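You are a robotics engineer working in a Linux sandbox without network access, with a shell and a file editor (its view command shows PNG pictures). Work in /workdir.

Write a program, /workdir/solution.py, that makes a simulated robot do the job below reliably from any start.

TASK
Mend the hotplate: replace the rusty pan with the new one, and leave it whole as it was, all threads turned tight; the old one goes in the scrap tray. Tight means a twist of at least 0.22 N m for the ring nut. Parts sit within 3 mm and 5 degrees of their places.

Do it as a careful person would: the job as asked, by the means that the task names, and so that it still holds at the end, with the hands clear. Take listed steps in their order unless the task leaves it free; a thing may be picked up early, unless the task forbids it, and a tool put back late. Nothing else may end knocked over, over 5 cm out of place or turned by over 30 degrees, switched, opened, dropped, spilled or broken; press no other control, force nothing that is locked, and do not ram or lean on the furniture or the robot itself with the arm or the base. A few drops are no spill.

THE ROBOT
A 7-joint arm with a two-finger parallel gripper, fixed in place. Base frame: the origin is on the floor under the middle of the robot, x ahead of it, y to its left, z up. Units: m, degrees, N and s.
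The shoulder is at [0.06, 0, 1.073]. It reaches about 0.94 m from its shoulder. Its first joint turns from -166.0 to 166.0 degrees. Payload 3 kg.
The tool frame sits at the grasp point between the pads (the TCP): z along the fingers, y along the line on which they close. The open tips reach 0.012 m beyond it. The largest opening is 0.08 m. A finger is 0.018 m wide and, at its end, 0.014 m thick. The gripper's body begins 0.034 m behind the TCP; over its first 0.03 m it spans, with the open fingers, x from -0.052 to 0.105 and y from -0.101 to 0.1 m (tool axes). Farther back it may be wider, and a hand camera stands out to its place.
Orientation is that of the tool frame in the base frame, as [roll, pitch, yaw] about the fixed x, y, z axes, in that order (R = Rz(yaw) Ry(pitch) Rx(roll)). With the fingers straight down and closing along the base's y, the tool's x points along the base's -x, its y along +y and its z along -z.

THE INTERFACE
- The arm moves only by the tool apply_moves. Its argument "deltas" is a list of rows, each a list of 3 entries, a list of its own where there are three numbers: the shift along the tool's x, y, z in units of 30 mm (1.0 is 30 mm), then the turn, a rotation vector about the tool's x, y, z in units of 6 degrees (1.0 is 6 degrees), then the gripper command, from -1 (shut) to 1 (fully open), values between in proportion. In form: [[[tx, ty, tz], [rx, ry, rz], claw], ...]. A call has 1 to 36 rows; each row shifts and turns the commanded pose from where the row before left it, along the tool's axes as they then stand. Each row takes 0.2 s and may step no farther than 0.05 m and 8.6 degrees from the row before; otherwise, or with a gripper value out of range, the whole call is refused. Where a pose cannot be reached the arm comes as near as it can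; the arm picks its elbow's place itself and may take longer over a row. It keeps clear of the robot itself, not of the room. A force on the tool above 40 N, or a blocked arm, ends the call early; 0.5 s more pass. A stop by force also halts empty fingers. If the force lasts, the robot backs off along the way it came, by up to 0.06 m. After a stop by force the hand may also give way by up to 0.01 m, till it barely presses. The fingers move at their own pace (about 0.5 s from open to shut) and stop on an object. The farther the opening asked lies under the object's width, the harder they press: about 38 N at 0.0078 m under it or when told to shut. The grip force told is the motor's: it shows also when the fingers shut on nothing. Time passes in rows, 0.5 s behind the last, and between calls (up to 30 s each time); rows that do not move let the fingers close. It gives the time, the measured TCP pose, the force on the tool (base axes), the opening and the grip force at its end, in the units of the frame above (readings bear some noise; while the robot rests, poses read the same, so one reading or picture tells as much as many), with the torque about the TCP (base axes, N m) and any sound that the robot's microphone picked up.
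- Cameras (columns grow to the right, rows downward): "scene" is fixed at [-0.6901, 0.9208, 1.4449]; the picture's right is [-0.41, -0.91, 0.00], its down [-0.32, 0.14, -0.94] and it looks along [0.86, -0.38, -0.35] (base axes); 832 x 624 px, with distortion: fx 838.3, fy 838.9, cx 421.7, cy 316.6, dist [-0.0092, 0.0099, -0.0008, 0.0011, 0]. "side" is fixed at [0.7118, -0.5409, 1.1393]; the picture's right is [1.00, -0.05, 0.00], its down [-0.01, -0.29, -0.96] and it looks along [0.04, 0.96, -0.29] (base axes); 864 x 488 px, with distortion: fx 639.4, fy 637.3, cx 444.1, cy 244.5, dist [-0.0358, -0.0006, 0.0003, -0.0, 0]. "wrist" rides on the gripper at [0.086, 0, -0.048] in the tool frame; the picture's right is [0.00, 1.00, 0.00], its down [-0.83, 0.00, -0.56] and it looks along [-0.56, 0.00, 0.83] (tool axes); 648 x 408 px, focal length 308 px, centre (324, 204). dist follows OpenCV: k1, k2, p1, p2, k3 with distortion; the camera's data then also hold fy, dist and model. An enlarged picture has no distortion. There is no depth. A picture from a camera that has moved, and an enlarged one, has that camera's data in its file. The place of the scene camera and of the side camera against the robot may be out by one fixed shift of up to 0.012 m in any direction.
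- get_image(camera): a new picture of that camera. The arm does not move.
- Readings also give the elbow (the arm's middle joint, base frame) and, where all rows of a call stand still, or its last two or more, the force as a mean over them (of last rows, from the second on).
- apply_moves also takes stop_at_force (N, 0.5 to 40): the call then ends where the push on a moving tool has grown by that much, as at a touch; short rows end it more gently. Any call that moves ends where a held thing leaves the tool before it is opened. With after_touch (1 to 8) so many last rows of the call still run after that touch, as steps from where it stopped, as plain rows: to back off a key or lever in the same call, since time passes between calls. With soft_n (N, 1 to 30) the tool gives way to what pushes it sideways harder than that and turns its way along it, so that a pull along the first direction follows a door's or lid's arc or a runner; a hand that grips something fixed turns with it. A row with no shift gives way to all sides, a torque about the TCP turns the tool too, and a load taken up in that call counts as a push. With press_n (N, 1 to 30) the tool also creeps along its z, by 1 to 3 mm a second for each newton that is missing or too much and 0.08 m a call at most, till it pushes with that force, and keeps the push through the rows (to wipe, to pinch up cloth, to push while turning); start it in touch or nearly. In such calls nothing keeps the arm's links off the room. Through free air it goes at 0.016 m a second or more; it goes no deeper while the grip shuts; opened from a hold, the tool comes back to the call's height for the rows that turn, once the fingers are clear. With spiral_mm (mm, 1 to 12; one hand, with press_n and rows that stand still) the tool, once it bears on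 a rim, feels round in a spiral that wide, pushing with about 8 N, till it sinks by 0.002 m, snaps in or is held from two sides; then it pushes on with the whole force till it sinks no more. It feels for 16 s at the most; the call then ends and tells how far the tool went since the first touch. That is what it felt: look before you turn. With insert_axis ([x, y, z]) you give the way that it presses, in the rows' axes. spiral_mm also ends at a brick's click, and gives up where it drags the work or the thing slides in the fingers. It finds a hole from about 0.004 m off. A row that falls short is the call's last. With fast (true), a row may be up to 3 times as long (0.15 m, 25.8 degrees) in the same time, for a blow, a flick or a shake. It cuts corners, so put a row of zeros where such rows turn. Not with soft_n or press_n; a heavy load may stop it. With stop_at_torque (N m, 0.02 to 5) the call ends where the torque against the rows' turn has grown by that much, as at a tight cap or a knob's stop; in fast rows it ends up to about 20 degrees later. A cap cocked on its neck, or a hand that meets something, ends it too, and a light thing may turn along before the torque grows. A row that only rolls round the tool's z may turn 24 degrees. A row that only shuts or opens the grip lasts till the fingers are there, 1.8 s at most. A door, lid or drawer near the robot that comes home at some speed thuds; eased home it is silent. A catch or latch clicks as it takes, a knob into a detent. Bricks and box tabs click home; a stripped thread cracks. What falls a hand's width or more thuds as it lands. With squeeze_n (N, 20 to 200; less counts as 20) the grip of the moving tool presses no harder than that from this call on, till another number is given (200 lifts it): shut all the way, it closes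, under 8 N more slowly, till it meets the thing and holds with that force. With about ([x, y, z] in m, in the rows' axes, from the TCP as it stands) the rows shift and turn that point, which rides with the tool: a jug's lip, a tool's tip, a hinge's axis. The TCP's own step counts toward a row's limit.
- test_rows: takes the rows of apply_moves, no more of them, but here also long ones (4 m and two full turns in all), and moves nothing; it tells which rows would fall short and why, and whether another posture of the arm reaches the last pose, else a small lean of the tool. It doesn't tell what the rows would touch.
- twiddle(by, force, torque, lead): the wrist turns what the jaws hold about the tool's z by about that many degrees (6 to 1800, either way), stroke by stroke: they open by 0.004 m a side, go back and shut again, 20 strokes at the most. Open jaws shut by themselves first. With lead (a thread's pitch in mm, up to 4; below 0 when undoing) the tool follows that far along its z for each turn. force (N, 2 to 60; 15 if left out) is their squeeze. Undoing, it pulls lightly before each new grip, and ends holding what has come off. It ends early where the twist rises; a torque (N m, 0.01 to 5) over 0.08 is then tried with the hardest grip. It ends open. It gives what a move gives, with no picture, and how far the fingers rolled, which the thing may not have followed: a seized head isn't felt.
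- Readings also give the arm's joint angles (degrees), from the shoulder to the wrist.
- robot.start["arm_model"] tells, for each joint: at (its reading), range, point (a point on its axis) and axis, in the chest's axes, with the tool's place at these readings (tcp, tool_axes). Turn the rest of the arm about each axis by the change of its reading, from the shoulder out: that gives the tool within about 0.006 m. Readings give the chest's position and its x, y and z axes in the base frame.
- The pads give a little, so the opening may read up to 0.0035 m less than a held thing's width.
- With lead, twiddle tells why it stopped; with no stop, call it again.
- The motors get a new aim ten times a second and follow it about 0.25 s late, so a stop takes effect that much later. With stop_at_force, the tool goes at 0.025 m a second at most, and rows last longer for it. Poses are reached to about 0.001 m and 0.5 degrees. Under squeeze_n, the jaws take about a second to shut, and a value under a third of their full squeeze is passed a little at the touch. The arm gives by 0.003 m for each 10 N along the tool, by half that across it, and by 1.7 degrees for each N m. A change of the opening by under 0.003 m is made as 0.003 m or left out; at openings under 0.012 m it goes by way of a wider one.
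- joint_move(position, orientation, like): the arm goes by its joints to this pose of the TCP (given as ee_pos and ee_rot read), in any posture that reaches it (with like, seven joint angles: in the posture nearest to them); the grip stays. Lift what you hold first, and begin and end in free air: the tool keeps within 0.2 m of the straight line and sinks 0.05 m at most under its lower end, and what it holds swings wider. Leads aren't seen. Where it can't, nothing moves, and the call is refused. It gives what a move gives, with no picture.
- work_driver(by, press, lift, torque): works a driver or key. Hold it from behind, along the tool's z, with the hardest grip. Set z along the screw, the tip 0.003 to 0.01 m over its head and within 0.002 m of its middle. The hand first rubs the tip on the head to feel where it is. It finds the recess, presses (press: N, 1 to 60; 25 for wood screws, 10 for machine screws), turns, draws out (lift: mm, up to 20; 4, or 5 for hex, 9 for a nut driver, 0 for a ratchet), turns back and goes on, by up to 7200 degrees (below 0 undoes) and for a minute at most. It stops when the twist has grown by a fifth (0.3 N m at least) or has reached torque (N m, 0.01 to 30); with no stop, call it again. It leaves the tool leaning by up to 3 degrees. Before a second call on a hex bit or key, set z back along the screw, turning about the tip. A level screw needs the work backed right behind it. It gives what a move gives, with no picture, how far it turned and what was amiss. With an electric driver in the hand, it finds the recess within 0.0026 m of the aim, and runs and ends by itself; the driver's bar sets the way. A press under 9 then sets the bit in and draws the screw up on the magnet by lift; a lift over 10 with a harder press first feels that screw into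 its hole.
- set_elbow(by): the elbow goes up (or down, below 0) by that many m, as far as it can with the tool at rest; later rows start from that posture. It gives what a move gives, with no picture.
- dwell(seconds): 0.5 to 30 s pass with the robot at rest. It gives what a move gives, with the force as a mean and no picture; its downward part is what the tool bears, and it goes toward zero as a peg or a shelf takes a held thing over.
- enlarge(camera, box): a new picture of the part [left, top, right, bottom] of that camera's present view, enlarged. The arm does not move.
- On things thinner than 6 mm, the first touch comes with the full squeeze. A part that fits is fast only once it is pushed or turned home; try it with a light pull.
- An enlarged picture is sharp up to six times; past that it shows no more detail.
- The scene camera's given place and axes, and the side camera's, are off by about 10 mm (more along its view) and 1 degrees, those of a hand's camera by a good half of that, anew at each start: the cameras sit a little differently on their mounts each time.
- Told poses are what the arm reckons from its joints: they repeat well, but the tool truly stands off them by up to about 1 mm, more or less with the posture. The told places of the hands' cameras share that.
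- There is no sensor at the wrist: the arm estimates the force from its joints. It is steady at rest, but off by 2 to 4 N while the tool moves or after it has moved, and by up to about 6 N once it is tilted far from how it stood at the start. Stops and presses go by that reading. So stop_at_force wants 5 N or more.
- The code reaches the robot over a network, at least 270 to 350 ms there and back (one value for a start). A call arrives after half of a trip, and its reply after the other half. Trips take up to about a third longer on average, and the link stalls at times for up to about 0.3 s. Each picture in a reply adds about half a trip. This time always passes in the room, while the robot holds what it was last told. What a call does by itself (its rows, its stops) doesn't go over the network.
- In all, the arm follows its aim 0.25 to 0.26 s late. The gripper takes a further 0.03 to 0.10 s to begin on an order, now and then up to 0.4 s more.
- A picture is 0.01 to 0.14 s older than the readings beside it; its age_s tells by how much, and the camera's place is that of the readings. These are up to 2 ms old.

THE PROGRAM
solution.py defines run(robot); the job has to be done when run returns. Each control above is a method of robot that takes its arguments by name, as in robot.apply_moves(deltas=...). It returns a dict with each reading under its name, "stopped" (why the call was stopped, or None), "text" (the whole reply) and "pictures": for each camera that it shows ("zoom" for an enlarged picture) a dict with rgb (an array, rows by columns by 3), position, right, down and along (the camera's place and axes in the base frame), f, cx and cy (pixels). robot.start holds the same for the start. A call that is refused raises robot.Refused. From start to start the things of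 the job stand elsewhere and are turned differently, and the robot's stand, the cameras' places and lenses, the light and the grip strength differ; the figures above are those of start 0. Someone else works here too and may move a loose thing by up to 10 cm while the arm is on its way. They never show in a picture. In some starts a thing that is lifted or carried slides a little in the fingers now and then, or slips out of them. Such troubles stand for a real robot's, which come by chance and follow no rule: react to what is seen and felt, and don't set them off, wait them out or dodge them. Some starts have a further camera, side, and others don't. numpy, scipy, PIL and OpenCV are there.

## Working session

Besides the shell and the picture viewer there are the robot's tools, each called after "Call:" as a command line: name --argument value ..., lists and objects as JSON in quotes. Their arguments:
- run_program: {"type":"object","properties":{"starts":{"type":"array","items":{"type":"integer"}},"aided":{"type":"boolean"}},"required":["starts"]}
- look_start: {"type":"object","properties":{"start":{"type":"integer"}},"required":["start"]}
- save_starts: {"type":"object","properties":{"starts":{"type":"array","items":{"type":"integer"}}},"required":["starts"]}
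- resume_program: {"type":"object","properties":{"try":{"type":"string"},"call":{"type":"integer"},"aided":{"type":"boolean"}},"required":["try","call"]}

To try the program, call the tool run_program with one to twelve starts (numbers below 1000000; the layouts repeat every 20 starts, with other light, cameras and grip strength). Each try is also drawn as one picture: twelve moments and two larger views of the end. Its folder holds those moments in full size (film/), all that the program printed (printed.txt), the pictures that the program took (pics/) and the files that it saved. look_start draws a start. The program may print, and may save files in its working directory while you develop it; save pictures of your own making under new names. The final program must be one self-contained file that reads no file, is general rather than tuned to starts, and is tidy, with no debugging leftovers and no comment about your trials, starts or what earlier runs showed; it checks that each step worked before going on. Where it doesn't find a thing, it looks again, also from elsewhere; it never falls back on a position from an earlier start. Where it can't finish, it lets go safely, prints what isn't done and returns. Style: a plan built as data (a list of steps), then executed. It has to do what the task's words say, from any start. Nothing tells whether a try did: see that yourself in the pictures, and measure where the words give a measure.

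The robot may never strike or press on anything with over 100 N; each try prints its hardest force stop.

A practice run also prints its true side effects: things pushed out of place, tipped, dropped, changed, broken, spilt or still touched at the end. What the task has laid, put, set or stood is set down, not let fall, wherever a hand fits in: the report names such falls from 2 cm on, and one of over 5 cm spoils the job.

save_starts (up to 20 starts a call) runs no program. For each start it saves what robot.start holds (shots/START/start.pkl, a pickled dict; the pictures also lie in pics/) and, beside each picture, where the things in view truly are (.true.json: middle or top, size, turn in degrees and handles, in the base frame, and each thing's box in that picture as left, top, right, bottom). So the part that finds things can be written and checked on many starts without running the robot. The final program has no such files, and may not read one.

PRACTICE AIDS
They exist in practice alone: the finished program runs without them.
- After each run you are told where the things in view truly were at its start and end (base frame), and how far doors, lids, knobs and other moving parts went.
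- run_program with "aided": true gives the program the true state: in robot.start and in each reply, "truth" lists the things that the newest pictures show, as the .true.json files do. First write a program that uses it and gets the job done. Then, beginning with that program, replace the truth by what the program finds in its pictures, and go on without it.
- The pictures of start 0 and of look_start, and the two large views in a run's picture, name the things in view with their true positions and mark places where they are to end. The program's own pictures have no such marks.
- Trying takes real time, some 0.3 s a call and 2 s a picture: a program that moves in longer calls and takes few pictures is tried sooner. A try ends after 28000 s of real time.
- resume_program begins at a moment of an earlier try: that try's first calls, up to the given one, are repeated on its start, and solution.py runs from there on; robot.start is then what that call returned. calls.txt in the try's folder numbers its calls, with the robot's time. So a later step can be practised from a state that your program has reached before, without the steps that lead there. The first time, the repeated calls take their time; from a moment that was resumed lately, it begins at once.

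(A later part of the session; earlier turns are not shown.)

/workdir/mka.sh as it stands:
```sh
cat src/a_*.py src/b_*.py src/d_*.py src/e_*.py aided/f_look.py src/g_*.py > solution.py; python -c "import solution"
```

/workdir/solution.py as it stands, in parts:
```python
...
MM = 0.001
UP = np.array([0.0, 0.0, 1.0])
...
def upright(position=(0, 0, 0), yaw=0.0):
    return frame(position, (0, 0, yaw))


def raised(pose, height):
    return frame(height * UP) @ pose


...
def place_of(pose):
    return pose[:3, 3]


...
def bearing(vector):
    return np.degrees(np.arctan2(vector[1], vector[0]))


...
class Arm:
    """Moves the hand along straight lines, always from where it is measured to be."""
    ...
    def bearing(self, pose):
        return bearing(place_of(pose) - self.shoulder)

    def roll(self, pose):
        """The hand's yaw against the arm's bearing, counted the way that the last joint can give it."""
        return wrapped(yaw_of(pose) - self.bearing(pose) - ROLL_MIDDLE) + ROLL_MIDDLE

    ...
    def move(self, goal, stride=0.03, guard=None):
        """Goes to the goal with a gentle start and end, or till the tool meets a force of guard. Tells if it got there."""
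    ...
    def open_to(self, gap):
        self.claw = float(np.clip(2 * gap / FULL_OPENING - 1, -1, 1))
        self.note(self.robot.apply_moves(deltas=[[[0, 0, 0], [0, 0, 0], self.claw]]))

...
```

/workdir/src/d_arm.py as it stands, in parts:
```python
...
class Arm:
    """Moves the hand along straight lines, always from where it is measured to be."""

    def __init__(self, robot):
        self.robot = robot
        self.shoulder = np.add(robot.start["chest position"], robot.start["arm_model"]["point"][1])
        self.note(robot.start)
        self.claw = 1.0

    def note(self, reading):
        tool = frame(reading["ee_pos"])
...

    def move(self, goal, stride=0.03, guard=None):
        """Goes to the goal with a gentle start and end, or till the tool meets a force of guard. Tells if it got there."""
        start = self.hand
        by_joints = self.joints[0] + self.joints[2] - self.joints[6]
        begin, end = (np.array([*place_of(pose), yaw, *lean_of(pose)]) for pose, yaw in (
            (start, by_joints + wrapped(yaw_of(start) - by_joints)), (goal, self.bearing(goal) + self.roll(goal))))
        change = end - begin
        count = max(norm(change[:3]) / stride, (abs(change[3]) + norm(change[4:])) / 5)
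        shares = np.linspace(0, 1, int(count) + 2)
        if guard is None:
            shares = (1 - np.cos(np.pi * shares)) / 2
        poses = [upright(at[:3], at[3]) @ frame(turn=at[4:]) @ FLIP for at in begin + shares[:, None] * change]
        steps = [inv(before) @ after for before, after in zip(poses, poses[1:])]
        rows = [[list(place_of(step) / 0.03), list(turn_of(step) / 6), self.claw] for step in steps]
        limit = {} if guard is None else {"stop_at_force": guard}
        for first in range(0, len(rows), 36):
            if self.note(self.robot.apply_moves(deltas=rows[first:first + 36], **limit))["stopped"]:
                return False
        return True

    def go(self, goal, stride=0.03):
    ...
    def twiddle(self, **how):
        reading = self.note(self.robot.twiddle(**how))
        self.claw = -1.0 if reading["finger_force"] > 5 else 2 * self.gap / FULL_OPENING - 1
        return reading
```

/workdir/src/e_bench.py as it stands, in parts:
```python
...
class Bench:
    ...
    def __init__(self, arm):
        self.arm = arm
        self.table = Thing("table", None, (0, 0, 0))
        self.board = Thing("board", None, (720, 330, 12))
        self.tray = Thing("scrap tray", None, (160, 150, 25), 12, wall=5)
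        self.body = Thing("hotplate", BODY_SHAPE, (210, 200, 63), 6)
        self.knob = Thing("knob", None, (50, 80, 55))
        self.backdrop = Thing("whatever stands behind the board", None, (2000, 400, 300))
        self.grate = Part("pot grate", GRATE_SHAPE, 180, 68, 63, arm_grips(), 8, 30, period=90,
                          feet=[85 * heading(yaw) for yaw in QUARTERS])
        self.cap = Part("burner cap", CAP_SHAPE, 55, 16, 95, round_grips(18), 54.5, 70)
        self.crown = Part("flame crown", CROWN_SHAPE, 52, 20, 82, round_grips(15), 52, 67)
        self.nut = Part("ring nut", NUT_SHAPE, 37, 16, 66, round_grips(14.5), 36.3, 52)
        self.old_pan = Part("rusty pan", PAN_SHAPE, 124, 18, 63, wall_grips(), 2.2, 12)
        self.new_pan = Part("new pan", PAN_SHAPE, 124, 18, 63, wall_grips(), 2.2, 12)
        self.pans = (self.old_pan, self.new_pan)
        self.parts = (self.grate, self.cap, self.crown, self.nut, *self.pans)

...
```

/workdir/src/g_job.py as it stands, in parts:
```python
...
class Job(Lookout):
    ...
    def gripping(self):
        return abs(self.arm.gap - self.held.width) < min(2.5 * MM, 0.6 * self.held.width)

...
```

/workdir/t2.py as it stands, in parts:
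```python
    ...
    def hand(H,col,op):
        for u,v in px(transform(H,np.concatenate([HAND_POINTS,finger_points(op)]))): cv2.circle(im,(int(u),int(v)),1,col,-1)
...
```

```bash
cd /workdir; grep -v "^     " runs/015_start0/log.txt | grep -v shot | cut -c1-170 | head -50; awk '/STEP scrap/{c++} c==1' runs/015_start0/log.txt | cut -c1-200
```

```text
0 STEP survey None
3.3 STEP set_aside grate
11.6   true [0.67, 0.311, 0.844] -49.0 tilt 0 was off [0. 0. 0.]
29.2   held off [ 1.  -1.3 -0.9] tilt 0 expected 0.3 yaw 42.0 42
35.1 put pot grate 0 short -0.5 off [-0.2  0.5] give 0
40.6   moved pot grate [0.426, 0.655, 0.828] [0.425, 0.657, 0.769] 42.0 0
40.6   true [0.425, 0.657, 0.769] 42.0 tilt 0 was off [-0.2  0.6 -0. ]
40.6 STEP set_aside cap
51.1   true [0.67, 0.311, 0.85] -49.0 tilt 0 was off [0. 0. 0.]
69.1   held off [-0.5  0.2 -0.2] tilt 1 expected 0.1 yaw -123.0 -123
75.9 put burner cap 0 short -0.7 off [0.7 0.1] give 0
81.5   moved burner cap [0.828, 0.044, 0.815] [0.83, 0.044, 0.755] -123.0 0
81.5   true [0.83, 0.044, 0.755] -123.0 tilt 0 was off [ 1.4 -0.  -0. ]
81.5 STEP set_aside crown
93.7   true [0.67, 0.311, 0.839] -49.0 tilt 0 was off [0. 0. 0.]
109.8   held off [ 0.5 -0.6 -0.1] tilt 0 expected 0.1 yaw -33.0 -33
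116.6 put flame crown 0 short 0.0 off [-0.4  1.1] give 0
122.2   moved flame crown [0.47, 0.427, 0.817] [0.469, 0.428, 0.757] -33.0 0
122.2   true [0.469, 0.428, 0.757] -33.0 tilt 0 was off [-0.8  0.5 -0. ]
122.2 STEP set_aside nut
134.3   true [0.67, 0.311, 0.821] -49.0 tilt 0 was off [0. 0. 0.]
191.9 unscrew None -720.0
223.9 unscrew it has come off its thread and is still held -400.0
242.2   held off [ 0.2 -0.2 -1.5] tilt 0 expected 0.1 yaw 146.0 -33
248.7 put ring nut 0 short 0.1 off [0.3 0.4] give 0
254.4   moved ring nut [0.32, 0.541, 0.802] [0.321, 0.541, 0.743] 147.0 0
254.4   true [0.321, 0.541, 0.743] 147.0 tilt 0 was off [ 1.  -0.5 -0. ]
254.4 STEP scrap old_pan
266.6   true [0.67, 0.311, 0.819] -49.0 tilt 0 was off [0. 0. 0.]
284.0   held off [ 0.4  0.8 -0.1] tilt 12 expected 11.9 yaw 14.0 12
290.6 put rusty pan 0 short -0.4 off [0.4 0.6] give 12
295.9 TROUBLE the rusty pan slipped out
295.9 STEP scrap old_pan
299.5   moved rusty pan [0.56, 0.497, 0.808] [0.563, 0.498, 0.76] 14.0 0
299.5   true [0.563, 0.498, 0.76] 14.0 tilt 0 was off [ 4.2 -0.1 11.2]
307.9   true [0.563, 0.498, 0.76] 14.0 tilt 0 was off [0. 0. 0.]
319.7   held off [0.9 1.  0. ] tilt 12 expected 12.0 yaw 14.0 12
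326.5 put rusty pan 0 short 1.8 off [0.6 0.8] give 12
331.1 TROUBLE the rusty pan slipped out
331.1 STEP scrap old_pan
334.7   moved rusty pan [0.56, 0.498, 0.808] [0.563, 0.498, 0.76] 13.0 0
334.7   true [0.563, 0.498, 0.76] 13.0 tilt 0 was off [ 4.2 -0.2  9.4]
343.7   true [0.563, 0.498, 0.76] 13.0 tilt 0 was off [0. 0. 0.]
355.3   held off [1.1 1.2 0.2] tilt 12 expected 12.0 yaw 15.0 12
362.0 put rusty pan 0 short 1.3 off [-0.   1.6] give 12
366.3 TROUBLE the rusty pan slipped out
366.3 STEP scrap old_pan
369.9   moved rusty pan [0.561, 0.499, 0.808] [0.562, 0.498, 0.76] 14.0 0
369.9   true [0.562, 0.498, 0.76] 14.0 tilt 0 was off [ 3.6 -0.6  9.6]
375.0   true [0.562, 0.498, 0.76] 14.0 tilt 0 was off [0. 0. 0.]
254.4 STEP scrap old_pan
     259.3 [0.3196, 0.5411, 0.935] [-179.8, -0.1, -137.8] [0.6, 0.5, -0.9] 0.0525 0.1 [39.0, 20.4, 26.7, 115.0, -12.6, 47.5, 30.6] []
     262.7 [0.6289, 0.3942, 0.9345] [-149.2, 0.1, -154.0] [0.9, -0.5, 1.9] 0.0525 0.0 [37.5, 38.9, 5.9, 82.9, -35.2, 71.6, 31.7] []
     263.9 [0.6293, 0.3948, 0.882] [-148.9, -0.1, -154.0] [-1.1, -1.2, 2.1] 0.0525 0.0 [37.9, 43.6, 5.1, 82.8, -36.3, 68.1, 34.1] []
     265.2 [0.6294, 0.3943, 0.8817] [-148.9, -0.2, -154.0] [-0.4, -0.7, 2.6] 0.0126 0.1 [37.8, 43.5, 5.1, 82.9, -36.2, 68.0, 34.1] []
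     266.6 [0.6294, 0.3943, 0.8817] [-148.9, -0.2, -154.0] [-0.4, -0.7, 2.6] 0.0126 0.0 [37.8, 43.5, 5.1, 82.9, -36.2, 68.0, 34.1] []
266.6   shot v022 sight rusty pan
266.6   true [0.67, 0.311, 0.819] -49.0 tilt 0 was off [0. 0. 0.]
266.6   shot v023 zoom rusty pan
     270.1 [0.6383, 0.3765, 0.8503] [-148.9, -0.2, -154.0] [0.8, -0.5, 1.6] 0.0126 0.1 [36.7, 45.5, 4.2, 84.4, -37.3, 64.2, 34.6] []
     271.9 [0.6424, 0.3667, 0.8308] [-149.3, 0.2, -154.0] [-2.0, 0.0, 2.5] 0.0126 0.0 [35.9, 46.7, 3.6, 85.4, -37.9, 61.3, 35.2] []
     273.2 [0.6424, 0.3665, 0.831] [-148.8, 0.6, -154.2] [-0.6, 0.0, 3.7] 0.0033 38.2 [36.2, 46.6, 3.4, 85.5, -38.2, 61.3, 35.9] []
     275.5 [0.6427, 0.3672, 0.8663] [-149.2, 0.3, -154.1] [-0.5, -1.4, -0.1] 0.0033 37.9 [35.9, 43.2, 4.0, 86.0, -37.0, 63.8, 33.7] []
     277.0 [0.643, 0.3671, 0.9351] [-149.3, 0.2, -154.1] [0.3, -2.2, -1.2] 0.0033 38.3 [35.8, 37.4, 4.6, 85.6, -35.2, 69.2, 30.2] []
     280.9 [0.5015, 0.5, 0.9344] [-158.0, 0.1, -93.2] [0.1, -0.2, -0.3] 0.0033 38.2 [33.9, 26.1, 18.6, 108.2, -41.3, 40.6, -6.4] []
     282.5 [0.5012, 0.4992, 0.8325] [-158.2, -0.1, -92.9] [-0.8, -0.8, 0.8] 0.0033 37.9 [37.5, 36.8, 13.3, 106.6, -49.9, 32.9, 1.8] []
     284.0 [0.5012, 0.4992, 0.8322] [-158.2, -0.1, -92.9] [-1.0, -0.8, 0.4] 0.0033 38.5 [37.5, 36.8, 13.4, 106.5, -49.8, 33.0, 1.7] []
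284.0   shot v024 held rusty pan
284.0   held off [ 0.4  0.8 -0.1] tilt 12 expected 11.9 yaw 14.0 12
284.0   shot v025 zoomheld rusty pan
     286.4 [0.5006, 0.4997, 0.8273] [-158.2, -0.2, -92.9] [0.5, -0.9, -1.9] 0.0033 37.5 [37.7, 37.3, 13.1, 106.4, -50.2, 32.7, 2.1] []
     288.3 [0.5007, 0.5, 0.8022] [-158.7, 0.0, -92.9] [0.0, 1.4, -1.0] 0.0033 37.9 [37.1, 40.6, 13.4, 105.0, -52.8, 31.6, 4.2] []
     290.6 [0.5013, 0.5, 0.7719] [-157.3, 0.3, -92.9] [-2.0, -1.4, 5.3] 0.0044 38.1 [39.5, 44.2, 10.4, 103.4, -56.7, 29.0, 8.7] []
290.6 put rusty pan 0 short -0.4 off [0.4 0.6] give 12
     293.0 [0.5014, 0.5004, 0.7734] [-156.7, 0.1, -93.1] [-0.3, -0.9, -0.6] 0.0118 0.0 [40.1, 44.0, 9.9, 103.4, -57.3, 29.2, 9.5] []
     294.7 [0.4934, 0.4987, 0.7872] [-158.3, 0.3, -93.1] [0.5, -1.6, -1.1] 0.0118 0.0 [38.6, 41.7, 11.8, 105.5, -54.8, 29.9, 7.3] []
     295.9 [0.4782, 0.4994, 0.8243] [-158.2, 0.3, -93.1] [0.3, -1.0, 0.9] 0.0118 0.1 [38.1, 36.0, 13.9, 109.3, -52.4, 32.0, 6.1] []
295.9 TROUBLE the rusty pan slipped out
```

```bash
cd /workdir; sed -i 's/return abs(self.arm.gap - self.held.width) < min(2.5 \* MM, 0.6 \* self.held.width)/return max(0.4 * self.held.width, self.held.width - 3 * MM) < self.arm.gap < self.held.width + 4 * MM/' src/g_job.py; sed -i 's/wall_grips(), 2.2, 12/wall_grips(), 3, 12/' src/e_bench.py; sh mka.sh
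```

```text
(no output)
```

Call:
run_program --starts '[0,12,4,7]' --aided true

```text
start 0: the program ran to its end; ended at 1226 s after 369 calls; force stops 0; side effects: none; picture: runs/016_start0/film.png
truly, at the start (base frame, m): hotplate middle [0.669, 0.31, 0.793], turned -49.0 degrees; new pan middle [0.817, 0.157, 0.756], turned -93.0 degrees; flame crown middle [0.67, 0.311, 0.839], turned -49.0 degrees; burner cap middle [0.67, 0.311, 0.85], turned -49.0 degrees; pot grate middle [0.67, 0.311, 0.844], turned -49.0 degrees; ring nut middle [0.67, 0.311, 0.821], turned -49.0 degrees; rusty pan middle [0.67, 0.311, 0.819], turned -49.0 degrees; scrap tray top [0.562, 0.497, 0.751], turned -48.0 degrees
truly, at the end (base frame, m): hotplate middle [0.651, 0.296, 0.793], turned -26.0 degrees; new pan middle [0.652, 0.297, 0.819], turned -148.0 degrees; flame crown middle [0.651, 0.297, 0.839], turned -26.0 degrees; burner cap middle [0.651, 0.297, 0.85], turned -25.0 degrees; pot grate middle [0.652, 0.298, 0.844], turned -26.0 degrees; ring nut middle [0.652, 0.297, 0.821], turned 72.0 degrees; rusty pan middle [0.558, 0.503, 0.76], turned -4.0 degrees; scrap tray top [0.557, 0.501, 0.751], turned -49.0 degrees; maple pastry board middle [0.716, 0.34, 0.741], turned -48.0 degrees; scrap tray middle [0.557, 0.501, 0.759], turned -49.0 degrees
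set_aside nut the ring nut does not come off
set_aside nut the ring nut does not come off
set_aside nut the ring nut slipped out
fit new_pan the new pan did not come up with the fingers

start 12: the program ran to its end; ended at 585 s after 255 calls; force stops 0; side effects: none; picture: runs/016_start12/film.png
truly, at the start (base frame, m): hotplate middle [0.722, 0.45, 0.793], turned -38.0 degrees; new pan middle [0.838, 0.27, 0.756], turned 122.0 degrees; flame crown middle [0.723, 0.451, 0.839], turned -38.0 degrees; burner cap middle [0.723, 0.451, 0.85], turned -38.0 degrees; pot grate middle [0.723, 0.451, 0.844], turned -38.0 degrees; ring nut middle [0.723, 0.451, 0.821], turned -38.0 degrees; rusty pan middle [0.723, 0.451, 0.819], turned -38.0 degrees; scrap tray top [0.543, 0.573, 0.751], turned -43.0 degrees; scrap tray middle [0.543, 0.573, 0.759], turned -43.0 degrees
truly, at the end (base frame, m): hotplate middle [0.713, 0.444, 0.793], turned -37.0 degrees; new pan middle [0.714, 0.444, 0.819], turned 35.0 degrees; flame crown middle [0.714, 0.445, 0.839], turned -36.0 degrees; burner cap middle [0.781, 0.287, 0.755], turned -24.0 degrees; pot grate middle [0.393, 0.721, 0.769], turned 47.0 degrees; ring nut middle [0.714, 0.444, 0.821], turned -76.0 degrees; rusty pan middle [0.543, 0.574, 0.76], turned 2.0 degrees; scrap tray top [0.543, 0.573, 0.751], turned -43.0 degrees; maple pastry board middle [0.71, 0.43, 0.741], turned -43.0 degrees
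fit cap the arm was stopped on its way
fit cap the burner cap slipped out
fit cap the hand has no room or reach for the burner cap
fit cap the hand has no room or reach for the burner cap
gave up

start 4: the program ran to its end; ended at 655 s after 275 calls; force stops 0; side effects: none; picture: runs/016_start4/film.png
truly, at the start (base frame, m): hotplate middle [0.631, 0.349, 0.793], turned -43.0 degrees; new pan middle [0.814, 0.232, 0.756], turned -39.0 degrees; flame crown middle [0.632, 0.349, 0.839], turned -43.0 degrees; burner cap middle [0.632, 0.349, 0.85], turned -43.0 degrees; pot grate middle [0.632, 0.349, 0.844], turned -43.0 degrees; ring nut middle [0.632, 0.349, 0.821], turned -43.0 degrees; rusty pan middle [0.632, 0.349, 0.819], turned -43.0 degrees; scrap tray top [0.439, 0.454, 0.751], turned -44.0 degrees; maple pastry board middle [0.605, 0.309, 0.741], turned -44.0 degrees; scrap tray middle [0.439, 0.454, 0.759], turned -44.0 degrees
truly, at the end (base frame, m): hotplate middle [0.629, 0.347, 0.793], turned -40.0 degrees; new pan middle [0.629, 0.349, 0.819], turned 5.0 degrees; flame crown middle [0.63, 0.348, 0.839], turned -40.0 degrees; burner cap middle [0.63, 0.347, 0.85], turned -40.0 degrees; pot grate middle [0.629, 0.348, 0.844], turned -40.0 degrees; ring nut middle [0.63, 0.348, 0.821], turned -168.0 degrees; rusty pan middle [0.439, 0.454, 0.76], turned 17.0 degrees; scrap tray top [0.439, 0.454, 0.751], turned -44.0 degrees; maple pastry board middle [0.605, 0.309, 0.741], turned -44.0 degrees; scrap tray middle [0.439, 0.454, 0.759], turned -44.0 degrees

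start 7: the program ran to its end; ended at 584 s after 283 calls; force stops 0; side effects: none; picture: runs/016_start7/film.png
truly, at the start (base frame, m): hotplate middle [0.608, 0.281, 0.793], turned -46.0 degrees; new pan middle [0.74, 0.157, 0.756], turned -46.0 degrees; flame crown middle [0.608, 0.282, 0.839], turned -46.0 degrees; burner cap middle [0.608, 0.282, 0.85], turned -46.0 degrees; pot grate middle [0.608, 0.282, 0.844], turned -46.0 degrees; ring nut middle [0.608, 0.282, 0.821], turned -46.0 degrees; rusty pan middle [0.608, 0.282, 0.819], turned -46.0 degrees
truly, at the end (base frame, m): hotplate middle [0.607, 0.281, 0.793], turned -47.0 degrees; new pan middle [0.608, 0.282, 0.819], turned -32.0 degrees; flame crown middle [0.608, 0.283, 0.839], turned -47.0 degrees; burner cap middle [0.609, 0.283, 0.85], turned -47.0 degrees; pot grate middle [0.608, 0.282, 0.844], turned -47.0 degrees; ring nut middle [0.608, 0.282, 0.821], turned 106.0 degrees; rusty pan middle [0.447, 0.453, 0.76], turned 19.0 degrees; maple pastry board middle [0.608, 0.301, 0.741], turned -46.0 degrees; scrap tray middle [0.447, 0.451, 0.759], turned -46.0 degrees
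```

```bash
cd /workdir; awk '/STEP set_aside nut/{c++} /STEP scrap/{c=99} c>=1&&c<99' runs/016_start0/log.txt | grep -v shot | cut -c1-220 | head -70
```

```text
131.2 STEP set_aside nut
     136.6 [0.4692, 0.4278, 0.9356] [180.0, 0.0, -137.9] [0.9, -1.1, -1.1] 0.0673 0.0 [32.6, 17.5, 14.2, 117.2, -5.9, 46.0, 8.2] []
     139.1 [0.67, 0.3102, 0.9347] [-179.6, -0.2, -154.3] [-0.4, 0.6, -0.8] 0.0673 0.1 [22.0, 32.0, 5.9, 93.7, -4.3, 54.7, 3.9] []
     140.4 [0.6698, 0.3111, 0.8877] [179.8, -0.1, -154.3] [-1.7, -0.1, 0.9] 0.0673 0.0 [21.9, 35.9, 6.0, 94.8, -4.3, 49.7, 3.7] []
     141.4 [0.6697, 0.3112, 0.8877] [179.8, -0.1, -153.7] [-0.3, 0.0, -0.4] 0.0525 0.1 [21.8, 35.8, 6.1, 94.8, -4.3, 49.6, 3.2] []
     142.8 [0.6697, 0.3112, 0.8877] [179.8, -0.1, -153.7] [-0.3, 0.0, -0.3] 0.0525 0.0 [21.8, 35.8, 6.1, 94.8, -4.3, 49.6, 3.2] []
142.8   true [0.67, 0.311, 0.821] -49.0 tilt 0 was off [0. 0. 0.]
     146.3 [0.6702, 0.3112, 0.85] [-179.9, 0.2, -154.2] [0.2, -0.8, 0.9] 0.0525 0.1 [22.3, 39.4, 5.5, 95.0, -5.1, 45.7, 4.3] []
     148.1 [0.6703, 0.3114, 0.8272] [-179.9, 0.2, -154.2] [-0.2, 1.3, 0.9] 0.0525 0.1 [22.4, 41.7, 5.3, 94.7, -5.3, 43.6, 4.4] []
     200.3 [0.6689, 0.3111, 0.8299] [179.7, 0.1, 26.5] [-0.1, -0.2, -0.1] 0.0577 0.1 [-3.7, 49.0, 37.0, 93.0, -36.4, 50.7, -158.9] ['fingers rolled: -720.0', 'strokes: 5']
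200.3 unscrew None -720.0
     263.8 [0.6669, 0.3105, 0.8335] [-179.9, -0.2, 25.9] [0.5, -1.4, 0.2] 0.0573 0.1 [-4.0, 48.2, 36.9, 94.0, -35.7, 50.0, -158.7] ['fingers rolled: -720.0', 'strokes: 5']
263.8 unscrew None -720.0
     301.7 [0.6735, 0.3309, 0.8388] [179.6, -1.0, 65.0] [2.5, 5.2, 0.0] 0.0011 1.7 [-6.0, 52.4, 42.7, 90.1, -41.6, 53.2, -194.3] ['fingers rolled: -400.0', 'strokes: 3', 'stopped: the grip shut on nothing']
301.7 unscrew the grip shut on nothing -400.0
     304.1 [0.6739, 0.3308, 0.8389] [179.6, -1.0, 65.0] [0.5, 0.4, 0.9] 0.0 29.7 [-6.0, 52.5, 42.7, 89.9, -41.6, 53.3, -194.4] ['fingers rolled: 0.0', 'strokes: 0', 'stopped: the jaws are shut, and hold nothing']
304.1 unscrew the jaws are shut, and hold nothing 0.0
304.1 TROUBLE the ring nut does not come off
304.1 STEP set_aside nut
     308.7 [0.6743, 0.3314, 0.9348] [179.6, -1.0, 65.1] [0.1, 0.3, -0.7] 0.0 29.5 [-8.9, 44.6, 47.9, 89.4, -36.1, 61.2, -197.1] []
     316.8 [0.6703, 0.3132, 0.9345] [179.8, 0.0, -133.1] [1.2, -0.2, -0.8] 0.0 29.0 [15.0, 32.9, 14.4, 93.2, -9.3, 55.2, -14.3] []
     319.5 [0.6702, 0.3106, 0.9349] [180.0, -0.3, -154.0] [0.4, -0.7, -0.2] 0.0 30.0 [17.8, 32.3, 10.8, 93.5, -7.0, 55.1, 5.0] []
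     320.9 [0.6696, 0.3108, 0.8874] [180.0, 0.3, -154.0] [0.5, -0.8, -0.8] 0.0 29.5 [18.3, 36.0, 10.2, 95.2, -7.9, 49.2, 5.7] []
     322.1 [0.6696, 0.3106, 0.8874] [180.0, 0.3, -154.0] [0.3, -0.9, -1.2] 0.0514 0.0 [18.2, 35.9, 10.2, 95.3, -7.9, 49.2, 5.6] []
     323.5 [0.6696, 0.3106, 0.8874] [180.0, 0.3, -154.0] [0.3, -0.8, -1.2] 0.0514 0.1 [18.2, 35.9, 10.2, 95.3, -7.9, 49.2, 5.6] []
323.5   moved hotplate [0.669, 0.31, 0.793] [0.662, 0.304, 0.793] -44.0 0
323.5   moved ring nut [0.67, 0.311, 0.821] [0.663, 0.305, 0.825] 169.0 0
323.5   moved rusty pan [0.67, 0.311, 0.819] [0.663, 0.306, 0.819] -45.0 0
323.5   true [0.663, 0.305, 0.825] 169.0 tilt 0 was off [-7. -6.  4.]
     326.0 [0.6637, 0.3057, 0.8918] [180.0, 0.0, -146.0] [0.2, 0.1, -0.4] 0.0514 0.1 [16.7, 34.6, 11.7, 96.9, -8.8, 49.4, -1.9] []
     327.1 [0.6635, 0.3055, 0.8918] [-180.0, -0.1, -146.1] [0.6, 0.2, 0.0] 0.0514 0.0 [16.7, 34.6, 11.7, 97.0, -8.8, 49.4, -1.8] []
     328.4 [0.6634, 0.3055, 0.8918] [-180.0, -0.1, -146.1] [0.6, 0.3, 0.0] 0.0514 0.0 [16.7, 34.6, 11.7, 97.0, -8.8, 49.4, -1.8] []
328.4   true [0.663, 0.305, 0.825] 169.0 tilt 0 was off [0. 0. 0.]
     331.9 [0.6633, 0.3048, 0.8533] [-180.0, -0.1, -146.1] [0.8, 0.5, -0.6] 0.0514 0.1 [17.1, 38.2, 11.0, 97.3, -9.6, 45.6, -1.3] []
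     333.7 [0.6629, 0.3048, 0.8312] [-180.0, -0.1, -146.1] [0.5, -1.3, 0.2] 0.0514 0.0 [17.4, 40.4, 10.6, 97.0, -10.1, 43.6, -1.1] []
     366.2 [0.6621, 0.3047, 0.8348] [180.0, -0.1, -74.7] [-0.8, -0.3, -0.5] 0.0573 0.0 [7.1, 42.0, 22.5, 96.8, -21.2, 45.5, -65.8] ['fingers rolled: -213.0', 'strokes: 4', 'stopped: it turns too hard, or the strokes slip
366.2 unscrew it turns too hard, or the strokes slip, at about 0.81 N m -213.0
     397.9 [0.6614, 0.3035, 0.8368] [179.9, 0.3, -73.4] [1.0, 0.2, 0.4] 0.0573 0.0 [7.1, 41.5, 22.2, 97.3, -20.3, 45.2, -67.8] ['fingers rolled: -143.0', 'strokes: 4', 'stopped: it turns too hard, or the strokes slip, at
397.9 unscrew it turns too hard, or the strokes slip, at about 0.80 N m -143.0
     429.5 [0.6602, 0.3025, 0.838] [179.9, -0.3, -72.1] [0.5, -0.1, 0.9] 0.0573 0.1 [7.6, 41.0, 21.7, 97.6, -20.4, 45.3, -68.9] ['fingers rolled: -143.0', 'strokes: 4', 'stopped: it turns too hard, or the strokes slip, a
429.5 unscrew it turns too hard, or the strokes slip, at about 0.81 N m -143.0
     461.1 [0.6603, 0.3023, 0.84] [179.8, -0.1, -70.5] [0.1, -1.4, -1.0] 0.057 0.1 [7.5, 40.9, 21.9, 97.6, -20.1, 45.6, -70.7] ['fingers rolled: -143.0', 'strokes: 4', 'stopped: it turns too hard, or the strokes slip, at
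461.1 unscrew it turns too hard, or the strokes slip, at about 0.80 N m -143.0
461.1 TROUBLE the ring nut does not come off
461.1 STEP set_aside nut
     466.5 [0.6596, 0.3026, 0.9352] [179.8, -0.1, -70.5] [0.0, 0.2, -1.4] 0.057 0.1 [5.4, 32.2, 25.0, 96.9, -16.1, 54.8, -73.1] []
     470.6 [0.6637, 0.3041, 0.9348] [-179.9, 0.0, -145.8] [-0.4, -1.7, -0.2] 0.057 0.0 [16.4, 30.8, 12.1, 96.2, -7.8, 53.7, -2.7] []
     471.9 [0.6634, 0.3052, 0.8921] [-179.9, 0.0, -146.3] [-0.5, -1.4, -0.5] 0.057 0.1 [16.9, 34.5, 11.4, 97.1, -8.7, 49.3, -1.6] []
     473.0 [0.6632, 0.3053, 0.8919] [-179.9, 0.0, -146.3] [-0.5, -1.2, -0.8] 0.0522 0.0 [16.9, 34.4, 11.5, 97.2, -8.7, 49.2, -1.6] []
     474.4 [0.6632, 0.3053, 0.8919] [-179.9, 0.0, -146.3] [-0.5, -1.2, -0.8] 0.0522 0.0 [16.9, 34.5, 11.5, 97.2, -8.7, 49.2, -1.6] []
474.4   moved hotplate [0.662, 0.304, 0.793] [0.66, 0.301, 0.793] -36.0 0
474.4   moved ring nut [0.663, 0.305, 0.825] [0.661, 0.302, 0.825] -175.0 0
474.4   moved rusty pan [0.663, 0.306, 0.819] [0.661, 0.303, 0.819] -40.0 0
474.4   true [0.661, 0.302, 0.825] -175.0 tilt 0 was off [-2. -3.  0.]
     478.2 [0.6606, 0.3026, 0.853] [179.8, 0.1, -130.0] [-0.1, -1.1, -0.2] 0.0522 0.0 [14.5, 38.0, 13.8, 98.2, -11.7, 45.2, -16.2] []
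     480.0 [0.6612, 0.3016, 0.8322] [179.9, 0.2, -130.1] [0.7, 1.9, 0.1] 0.0522 0.0 [14.8, 40.1, 13.3, 98.0, -12.3, 43.2, -15.9] []
     547.3 [0.6574, 0.3004, 0.8406] [179.5, -0.1, -1.0] [0.6, 1.0, 0.4] 0.0573 0.0 [-2.9, 44.2, 34.1, 97.7, -32.2, 48.4, -133.2] ['fingers rolled: -689.0', 'strokes: 6']
547.3 unscrew None -689.0
     632.5 [0.6602, 0.3018, 0.8435] [179.7, -0.6, 1.5] [-0.1, 2.2, 0.8] 0.0562 0.1 [-27.7, 76.8, 76.3, 93.6, -78.0, 75.9, -118.6] ['fingers rolled: -514.0', 'strokes: 6']
632.5 unscrew None -514.0
     697.4 [0.6565, 0.3011, 0.8429] [179.6, 0.0, 67.0] [0.2, 1.1, -0.3] 0.0559 0.1 [-19.9, 57.9, 57.8, 95.9, -56.6, 59.6, -189.6] ['fingers rolled: -391.0', 'strokes: 6', 'stopped: it turns too hard, or the strokes slip,
697.4 unscrew it turns too hard, or the strokes slip, at about 0.80 N m -391.0
     748.2 [0.6498, 0.2969, 0.8486] [179.0, -0.4, 88.7] [0.1, -0.5, -2.3] 0.0363 38.0 [-28.3, 69.8, 71.8, 97.5, -71.9, 69.6, -205.9] ['fingers rolled: -272.0', 'strokes: 5', 'stopped: it has come off its thread and is st
748.2 unscrew it has come off its thread and is still held -272.0
     749.2 [0.6498, 0.297, 0.8485] [179.0, -0.4, 88.7] [0.1, -0.5, -2.3] 0.0363 37.8 [-28.3, 69.8, 71.8, 97.5, -71.9, 69.6, -205.9] []
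     757.4 [0.6497, 0.2967, 0.866] [179.0, -0.3, -91.4] [1.2, -1.4, -1.7] 0.0363 37.8 [-20.9, 54.4, 58.5, 97.4, -52.3, 61.0, -32.9] []
     765.5 [0.6498, 0.2968, 0.8848] [178.8, -0.3, 88.7] [-1.0, -0.5, -2.6] 0.0363 38.3 [25.5, 31.5, 1.4, 102.8, -1.4, 44.5, 119.0] []
     766.7 [0.6492, 0.2964, 0.9339] [179.0, -0.2, 88.8] [-0.8, -0.7, -2.2] 0.0363 38.1 [28.9, 27.1, -2.4, 101.8, 1.0, 50.1, 117.4] []
     773.1 [0.3212, 0.5425, 0.9373] [179.9, 0.1, -138.0] [-0.5, 1.1, -0.5] 0.0363 38.7 [38.6, 20.4, 27.0, 114.7, -12.3, 47.5, 30.5] []
     775.0 [0.3202, 0.542, 0.8091] [179.9, 0.1, -138.0] [0.2, -0.1, -1.9] 0.0363 38.3 [43.2, 34.4, 20.8, 114.9, -20.9, 34.0, 36.2] []
```

```bash
cd /workdir; for s in 12 4 7; do echo == $s; grep -E "unscrew|tighten|moved hotplate|TROUBLE|put |moved scrap" runs/016_start$s/log.txt | cut -c1-150; done
```

```text
== 12
34.4 put pot grate 0 short 0.2 off [0.2 0.4] give 0
72.6 put burner cap 0 short 0.2 off [ 0.5 -0. ] give 0
116.3 put flame crown 0 short 0.6 off [0.6 1. ] give 0
194.9 unscrew None -720.0
239.8 unscrew it has come off its thread and is still held -550.0
255.3   moved hotplate [0.722, 0.45, 0.793] [0.714, 0.444, 0.793] -37.0 0
261.6 put ring nut 0 short 0.3 off [ 0.3 -0. ] give 0
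306.8 put rusty pan 0 short 0.1 off [0.1 1. ] give 12
349.2 put new pan 0 short -0.7 off [ 0.8 -0.3] give 0
388.1 put ring nut 0 short -0.2 off [-0.  -0.1] give 0
393.5 STEP tighten nut
455.1 tighten None 720.0
492.8 tighten the twist at the wrist rose to the torque asked for 370.0
539.4 put flame crown 0 short 0.1 off [ 0.2 -0.1] give 0
568.5 TROUBLE the arm was stopped on its way
576.8 TROUBLE the burner cap slipped out
584.0 TROUBLE the hand has no room or reach for the burner cap
584.0 TROUBLE the hand has no room or reach for the burner cap
== 4
33.9 put pot grate 0 short -0.2 off [ 0.9 -0.3] give 0
74.7 put burner cap 0 short 0.3 off [-0.3  0.1] give 0
114.1 put flame crown 0 short 0.1 off [ 0.6 -0.3] give 0
186.2 unscrew None -720.0
253.4 unscrew it turns too hard, or the strokes slip, at about 0.61 N m -603.0
286.5 unscrew it has come off its thread and is still held -300.0
304.1   moved hotplate [0.631, 0.349, 0.793] [0.629, 0.347, 0.793] -40.0 0
310.1 put ring nut 0 short -0.6 off [ 0.3 -0.2] give 0
348.9 put rusty pan 0 short 0.5 off [-0.1  0.2] give 12
391.8 put new pan 0 short -0.1 off [-0.4  0.1] give 0
429.1 put ring nut 0 short 0.3 off [ 0.2 -0.7] give 0
434.5 STEP tighten nut
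493.6 tighten None 720.0
529.9 tighten the twist at the wrist rose to the torque asked for 365.0
567.3 put flame crown 0 short 0.4 off [0.3 0.6] give 0
609.0 put burner cap 0 short 0.9 off [0.5 0. ] give 0
647.5 put pot grate 0 short -0.4 off [0.  0.2] give 0
== 7
33.2 put pot grate 0 short -0.6 off [-0.1 -0.3] give 0
71.0 put burner cap 0 short -0.1 off [-0.1  0. ] give 0
108.0 put flame crown 0 short -0.5 off [ 0.4 -0.5] give 0
179.5 unscrew None -720.0
211.1 unscrew it has come off its thread and is still held -400.0
233.9 put ring nut 0 short 0.2 off [0.5 0.2] give 0
274.0 put rusty pan 0 short 1.5 off [-0.1  0.5] give 12
313.7 put new pan 0 short -0.1 off [ 0.6 -0.2] give 0
350.2 put ring nut 0 short 21.1 off [ 0.7 -0. ] give 0
361.2 put ring nut 1 short -0.2 off [-0.2 -0.1] give 0
366.4 STEP tighten nut
428.3 tighten None 720.0
465.8 tighten the twist at the wrist rose to the torque asked for 390.0
501.3 put flame crown 0 short 0.2 off [-0.3  0.6] give 0
539.8 put burner cap 0 short 0.6 off [ 0.4 -0.2] give 0
576.2 put pot grate 0 short -2.3 off [-1.5  0.4] give 0
```

```bash
cd /workdir; grep -n -B3 -m1 twiddle runs/016_start0/calls.txt | cut -c1-120; grep -n -B3 -m1 twiddle runs/016_start12/calls.txt | cut -c1-120; awk '/STEP fit cap/{c++} c==1' runs/016_start12/log.txt | cut -c1-330; grep -A12 "held off" runs/016_start7/log.txt | tail -14 | cut -c1-250
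cat src/a_*.py src/d_*.py > solution.py; cat >> solution.py <<'EOF'
def run(robot):
    arm=Arm(robot) if 'arm_model' in robot.start else None
    if arm is None:
        robot.start['arm_model']={'point':[[0.06,0,0]]*2}; arm=Arm(robot)
    arm.claw=2*0.05/0.08-1
    c=place_of(arm.hand).copy(); az=arm.bearing(arm.hand)
    def show(t,r): print(t,np.round((place_of(arm.hand)-c)/MM,1),round(arm.roll(arm.hand)),r['ft_force'],r['moment'],r['finger_gap'],(r['stopped'] or '')[:40])
    note=arm.note
    def noted(r): arm.r=r; return note(r)
    arm.note=noted
    def truth():
        T={t['name']:t for t in robot.get_image(camera='wrist')['truth'] if 'centre' in t}
        print([(k,T[k]['centre'],T[k]['yaw'],T[k]['tilt']) for k in ('ring nut','hotplate') if k in T])
    z=0
    for k in range(9):
        arm.move(upright(c+z*UP,az-45)); arm.open_to(0); show('grip',arm.r)
        for j in (1,2,3):
            arm.move(upright(c+(z+j*0.25*MM+(1.5*MM if k else 0))*UP,az-45+60*j)); 
            if k==0 or k>4: show(' turn',arm.r)
        z+=0.75*MM
        if k>4:
            ok=arm.move(raised(arm.hand,10*MM),guard=7); show(' pull %s'%ok,arm.r); truth()
            if ok: break
        arm.open_to(0.05)
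    arm.move(raised(arm.hand,25*MM),guard=12); show('up',arm.r); truth()
EOF
```

```text
91-91 143.8 s enlarge
92-92 146.3 s apply_moves
93-93 148.1 s apply_moves
94:94 200.3 s twiddle
84-84 138.5 s enlarge
85-85 141.1 s apply_moves
86-86 142.8 s apply_moves
87:87 194.9 s twiddle
545.0 STEP fit cap
     547.3 [0.714, 0.4455, 0.9433] [-179.9, 0.1, -141.6] [-0.3, 0.6, -0.6] 0.0667 0.0 [30.8, 57.7, 7.3, 47.9, -6.5, 74.6, -2.0] []
     550.4 [0.8331, 0.1586, 0.9451] [179.8, 0.0, -148.1] [-0.4, 1.0, 0.6] 0.0667 0.0 [9.5, 56.7, 4.2, 49.2, -3.5, 74.2, -19.2] []
     552.2 [0.8335, 0.1586, 0.8246] [-179.8, 0.1, -148.0] [-1.5, 1.2, 0.7] 0.0667 0.0 [9.6, 65.1, 3.8, 51.9, -4.0, 63.0, -18.9] []
     553.8 [0.8335, 0.1585, 0.8248] [-179.8, 0.1, -148.0] [-1.5, 1.2, 0.7] 0.0697 0.1 [9.6, 65.0, 3.8, 51.9, -4.0, 63.0, -18.9] []
     555.1 [0.8335, 0.1585, 0.8248] [-179.8, 0.1, -148.0] [-1.6, 1.2, 0.6] 0.0697 0.0 [9.6, 65.0, 3.8, 51.9, -4.0, 63.0, -18.9] []
555.1   shot v051 sight burner cap
555.1   true [0.834, 0.159, 0.755] -13.0 tilt 0 was off [0. 0. 0.]
555.1   shot v052 zoom burner cap
     558.5 [0.8339, 0.1591, 0.7874] [-179.8, 0.1, -148.0] [0.2, 1.2, 1.1] 0.0697 0.0 [9.8, 69.7, 3.7, 49.0, -4.0, 61.3, -18.9] []
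     560.1 [0.8339, 0.1587, 0.7644] [179.8, -0.2, -148.0] [-1.2, 1.0, -1.2] 0.0697 0.0 [9.9, 73.7, 3.7, 44.9, -3.9, 61.8, -19.2] []
     561.9 [0.8339, 0.1587, 0.7644] [179.9, -0.2, -148.0] [-1.6, 1.1, -1.2] 0.0546 35.1 [9.9, 73.6, 3.7, 45.0, -4.0, 61.7, -19.1] []
     564.2 [0.8342, 0.159, 0.8003] [179.8, -0.2, -148.1] [-1.0, 1.0, -1.9] 0.0546 35.4 [9.7, 68.8, 3.8, 48.6, -3.9, 63.0, -19.1] []
     566.0 [0.8348, 0.1589, 0.9443] [179.8, -0.2, -148.1] [-0.5, 0.3, -1.9] 0.0546 34.6 [9.6, 58.0, 4.2, 46.8, -3.6, 75.5, -19.2] []
     568.5 [0.7564, 0.3452, 0.9444] [-180.0, -0.2, -163.7] [-1.3, 0.3, 0.9] 0.0 27.6 [24.3, 52.3, 3.6, 57.2, -2.9, 70.9, 11.2] ['heard: thud', 'stopped in row 7: the held thing left the tool; the commanded pose is now the measured one']
568.5 TROUBLE the arm was stopped on its way
--
570.7   held off [-2.6  0.9 -4.5] tilt 6 expected 0.1 yaw -47.0 -47
     572.9 [0.5742, 0.2827, 0.914] [-179.9, 0.0, 177.8] [-0.4, 0.2, -3.3] 0.0077 43.9 [22.8, 18.4, 6.1, 118.9, -2.9, 42.8, 33.0] []
     574.8 [0.5754, 0.2824, 0.8887] [179.9, 0.5, 178.1] [1.1, 1.9, -0.8] 0.0079 43.7 [23.0, 21.0, 5.9, 119.5, -3.6, 39.1, 33.2] []
     576.2 [0.573, 0.2825, 0.8747] [180.0, 0.5, 178.0] [-0.3, 0.5, 2.5] 0.0077 43.9 [23.2, 22.4, 5.7, 120.0, -3.9, 37.3, 33.6] []
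576.2 put pot grate 0 short -2.3 off [-1.5  0.4] give 0
     577.9 [0.5728, 0.2822, 0.8747] [180.0, 0.5, 178.0] [-0.1, 0.8, 0.6] 0.0298 0.1 [23.2, 22.3, 5.7, 120.1, -3.9, 37.3, 33.5] []
     579.5 [0.5734, 0.2812, 0.8921] [179.9, -0.2, 178.0] [-0.4, 0.2, 0.2] 0.0298 0.0 [22.7, 20.6, 6.1, 119.5, -3.0, 40.2, 32.7] []
     580.6 [0.5737, 0.2819, 0.932] [179.9, -0.2, 178.0] [0.5, 0.8, -0.5] 0.0298 0.0 [22.5, 16.6, 6.5, 118.5, -2.4, 45.2, 32.3] []
     581.9 [0.5738, 0.2818, 0.9322] [179.9, -0.2, 178.0] [0.8, 0.7, -0.5] 0.0298 0.0 [22.5, 16.6, 6.5, 118.5, -2.3, 45.2, 32.3] []
581.9   moved pot grate [0.606, 0.282, 0.907] [0.608, 0.282, 0.844] -47.0 0
581.9   shot v060 sight pot grate
581.9   true [0.608, 0.282, 0.844] -47.0 tilt 0 was off [0.1 0.2 0. ]
     584.1 [0.5745, 0.2814, 1.0329] [179.9, -0.2, 178.0] [-0.4, 0.8, 0.4] 0.0298 0.0 [22.0, 8.8, 6.9, 113.1, -1.0, 58.3, 31.4] []
```

Call:
resume_program --try "016_start0" --call 93 --aided true

```text
start 0: the program ran to its end; ended at 304 s after 52 calls; force stops 1, the hardest at 42 N; side effects: hob nut is still touched; picture: runs/017_start0/film.png
truly, at the start (base frame, m): hotplate middle [0.669, 0.31, 0.793], turned -49.0 degrees; new pan middle [0.817, 0.157, 0.756], turned -93.0 degrees; flame crown middle [0.67, 0.311, 0.839], turned -49.0 degrees; burner cap middle [0.67, 0.311, 0.85], turned -49.0 degrees; pot grate middle [0.67, 0.311, 0.844], turned -49.0 degrees; ring nut middle [0.67, 0.311, 0.821], turned -49.0 degrees; rusty pan middle [0.67, 0.311, 0.819], turned -49.0 degrees; scrap tray top [0.562, 0.497, 0.751], turned -48.0 degrees
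truly, at the end (base frame, m): hotplate middle [0.67, 0.314, 0.793], turned -48.0 degrees; new pan middle [0.817, 0.158, 0.756], turned -93.0 degrees; flame crown middle [0.47, 0.428, 0.757], turned -37.0 degrees; burner cap middle [0.829, 0.045, 0.755], turned -123.0 degrees; pot grate middle [0.425, 0.657, 0.769], turned 42.0 degrees; ring nut middle [0.666, 0.32, 0.864], turned 103.0 degrees; rusty pan middle [0.671, 0.314, 0.819], turned -104.0 degrees; scrap tray top [0.562, 0.498, 0.751], turned -48.0 degrees; maple pastry board middle [0.716, 0.34, 0.741], turned -48.0 degrees; scrap tray middle [0.562, 0.498, 0.759], turned -48.0 degrees; green cutting board middle [0.774, 0.406, 0.59], turned -45.0 degrees
grip [ 0.  -0.7 -0.1] -45 [0.7, 0.9, 0.8] [-0.21, 0.11, -0.04] 0.0366 
 turn [-0.2  0.2  0.3] 15 [-2.3, -2.6, 2.4] [0.13, -0.21, -0.24] 0.0366 
 turn [-1.1  0.4  0.5] 75 [-0.7, 2.4, 0.3] [0.15, 0.24, -0.24] 0.0366 
 turn [-1.6  0.   0.8] 135 [-11.7, -1.8, 4.1] [0.28, -0.08, -0.23] 0.0366 
grip [ 1.8 -0.9 -0.1] -45 [-3.2, -2.9, -1.0] [-0.23, -0.2, -0.15] 0.0366 
grip [ 2.2 -3.1  7.7] -45 [0.2, -2.8, 0.6] [0.03, 0.47, -0.18] 0.0363 
grip [ 2.8 -1.6 -2.3] -45 [0.1, -12.9, 15.5] [-0.01, 0.47, 0.02] 0.0366 
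grip [ 1.4 -0.2 12.9] -45 [-2.2, -4.1, -0.2] [0.21, -0.27, -0.1] 0.0359 
grip [ 0.4 -0.1  2.6] -45 [-0.1, 0.5, -0.8] [0.02, 0.07, -0.34] 0.0366 
 turn [0.2 2.3 2.8] 15 [0.2, 4.9, -1.5] [0.05, 0.08, -0.28] 0.0366 
 turn [-2.2  1.7  3.2] 75 [-0.5, 7.6, -6.0] [0.39, 0.16, -0.12] 0.0366 
 turn [-0.5 -3.2  3. ] 135 [-5.5, -0.4, -7.1] [0.25, 0.11, -0.3] 0.0366 
 pull False [-0.5 -3.2  3. ] 135 [-0.3, 0.4, 0.6] [0.02, -0.03, -0.26] 0.0366 stopped in row 1: the force on the tool 
[('ring nut', [0.673, 0.307, 0.825], -78.0, 0), ('hotplate', [0.672, 0.306, 0.793], -48.0, 0)]
grip [ 0.  -2.4  4.6] -45 [-1.5, -4.8, -1.5] [0.31, -0.1, -0.19] 0.0366 
 turn [ 0.3 -4.3  4.9] 15 [-2.3, -12.8, -1.4] [0.01, 0.19, -0.11] 0.0366 
 turn [ 2.3 -1.3  6.9] 75 [4.1, -12.7, -1.6] [-0.07, 0.09, -0.28] 0.0366 
 turn [2.7 2.9 8.6] 135 [10.7, -7.0, -0.6] [0.11, 0.0, -0.2] 0.0366 
 pull True [ 1.7  3.3 16.8] 135 [11.0, -4.4, -4.1] [0.17, -0.15, -0.34] 0.0366 
[('ring nut', [0.67, 0.315, 0.838], 102.0, 0), ('hotplate', [0.67, 0.314, 0.793], -48.0, 0)]
up [-2.6  7.7 43.2] 135 [0.8, -0.3, -1.9] [-0.06, 0.09, -0.24] 0.0366 
[('ring nut', [0.666, 0.32, 0.864], 103.0, 0), ('hotplate', [0.67, 0.314, 0.793], -48.0, 0)]
```

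```bash
cd /workdir; python - <<'EOF'
s=open('src/d_arm.py').read()
s=s.replace('''    """Moves the hand along straight lines, always from where it is measured to be."""''','''    """Moves the hand along straight lines. hand is the measured pose, and aim the commanded one."""''')
s=s.replace('''        self.claw = 1.0

''','''        self.aim, self.claw = self.hand, 1.0

''')
s=s.replace('''    def move(self, goal, stride=0.03, guard=None):
        """Goes to the goal with a gentle start and end, or till the tool meets a force of guard. Tells if it got there."""
        start = self.hand
''','''    def move(self, goal, stride=0.03, guard=None, free=True, **limits):
        """Goes to the goal, or till the tool meets a force of guard, and tells if it got there.

        A free hand starts from where it is measured to be, which makes up for its lag; a bound one from its aim.
        """
        start = self.hand if free else self.aim
''')
s=s.replace('''        limit = {} if guard is None else {"stop_at_force": guard}
        for first in range(0, len(rows), 36):
            if self.note(self.robot.apply_moves(deltas=rows[first:first + 36], **limit))["stopped"]:
                return False
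        return True
''','''        if guard is not None:
            limits["stop_at_force"] = guard
        for first in range(0, len(rows), 36):
            if self.note(self.robot.apply_moves(deltas=rows[first:first + 36], **limits))["stopped"]:
                self.aim = self.hand
                return False
        self.aim = goal
        return True
''')
s=s.replace('''        self.claw = -1.0 if reading''','''        self.aim = self.hand
        self.claw = -1.0 if reading''')
open('src/d_arm.py','w').write(s)
EOF
cat src/a_*.py src/d_*.py > solution.py; cat >> solution.py <<'EOF'
def run(robot):
    robot.start['arm_model']={'point':[[0.06,0,0]]*2}; arm=Arm(robot)
    arm.claw=2*0.05/0.08-1
    c=place_of(arm.hand).copy(); az=arm.bearing(arm.hand)
    def show(t,r): print(t,np.round((place_of(arm.hand)-c)/MM,1),round(arm.roll(arm.hand)),r['ft_force'],r['moment'],r['finger_gap'],(r['stopped'] or '')[:40])
    note=arm.note
    def noted(r): arm.r=r; return note(r)
    arm.note=noted
    def truth():
        T={t['name']:t for t in robot.get_image(camera='wrist')['truth'] if 'centre' in t}
        print([(k,T[k]['centre'],T[k]['yaw'],T[k]['tilt']) for k in ('ring nut','hotplate') if k in T])
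    z=0
    for k in range(9):
        arm.move(upright(c+z*UP,az-45),free=False); arm.open_to(0); show('grip',arm.r)
        for j in (1,2,3):
            arm.move(upright(c+(z+j*0.25*MM+(1.5*MM if k else 0))*UP,az-45+60*j),free=False); 
            if k==0 or k>4 or j==3: show(' turn',arm.r)
        z+=0.75*MM
        if k>4:
            a=arm.aim
            ok=arm.move(raised(a,1.5*MM),free=False); show(' pull %s'%ok,arm.r); truth()
            if arm.hand[2,3]-c[2]-z>2*MM: break
        arm.move(upright(c+z*UP,az+135),free=False)
        arm.open_to(0.05)
    arm.move(raised(arm.aim,25*MM),guard=12,free=False); show('up',arm.r); truth()
EOF
```

```text
(no output)
```

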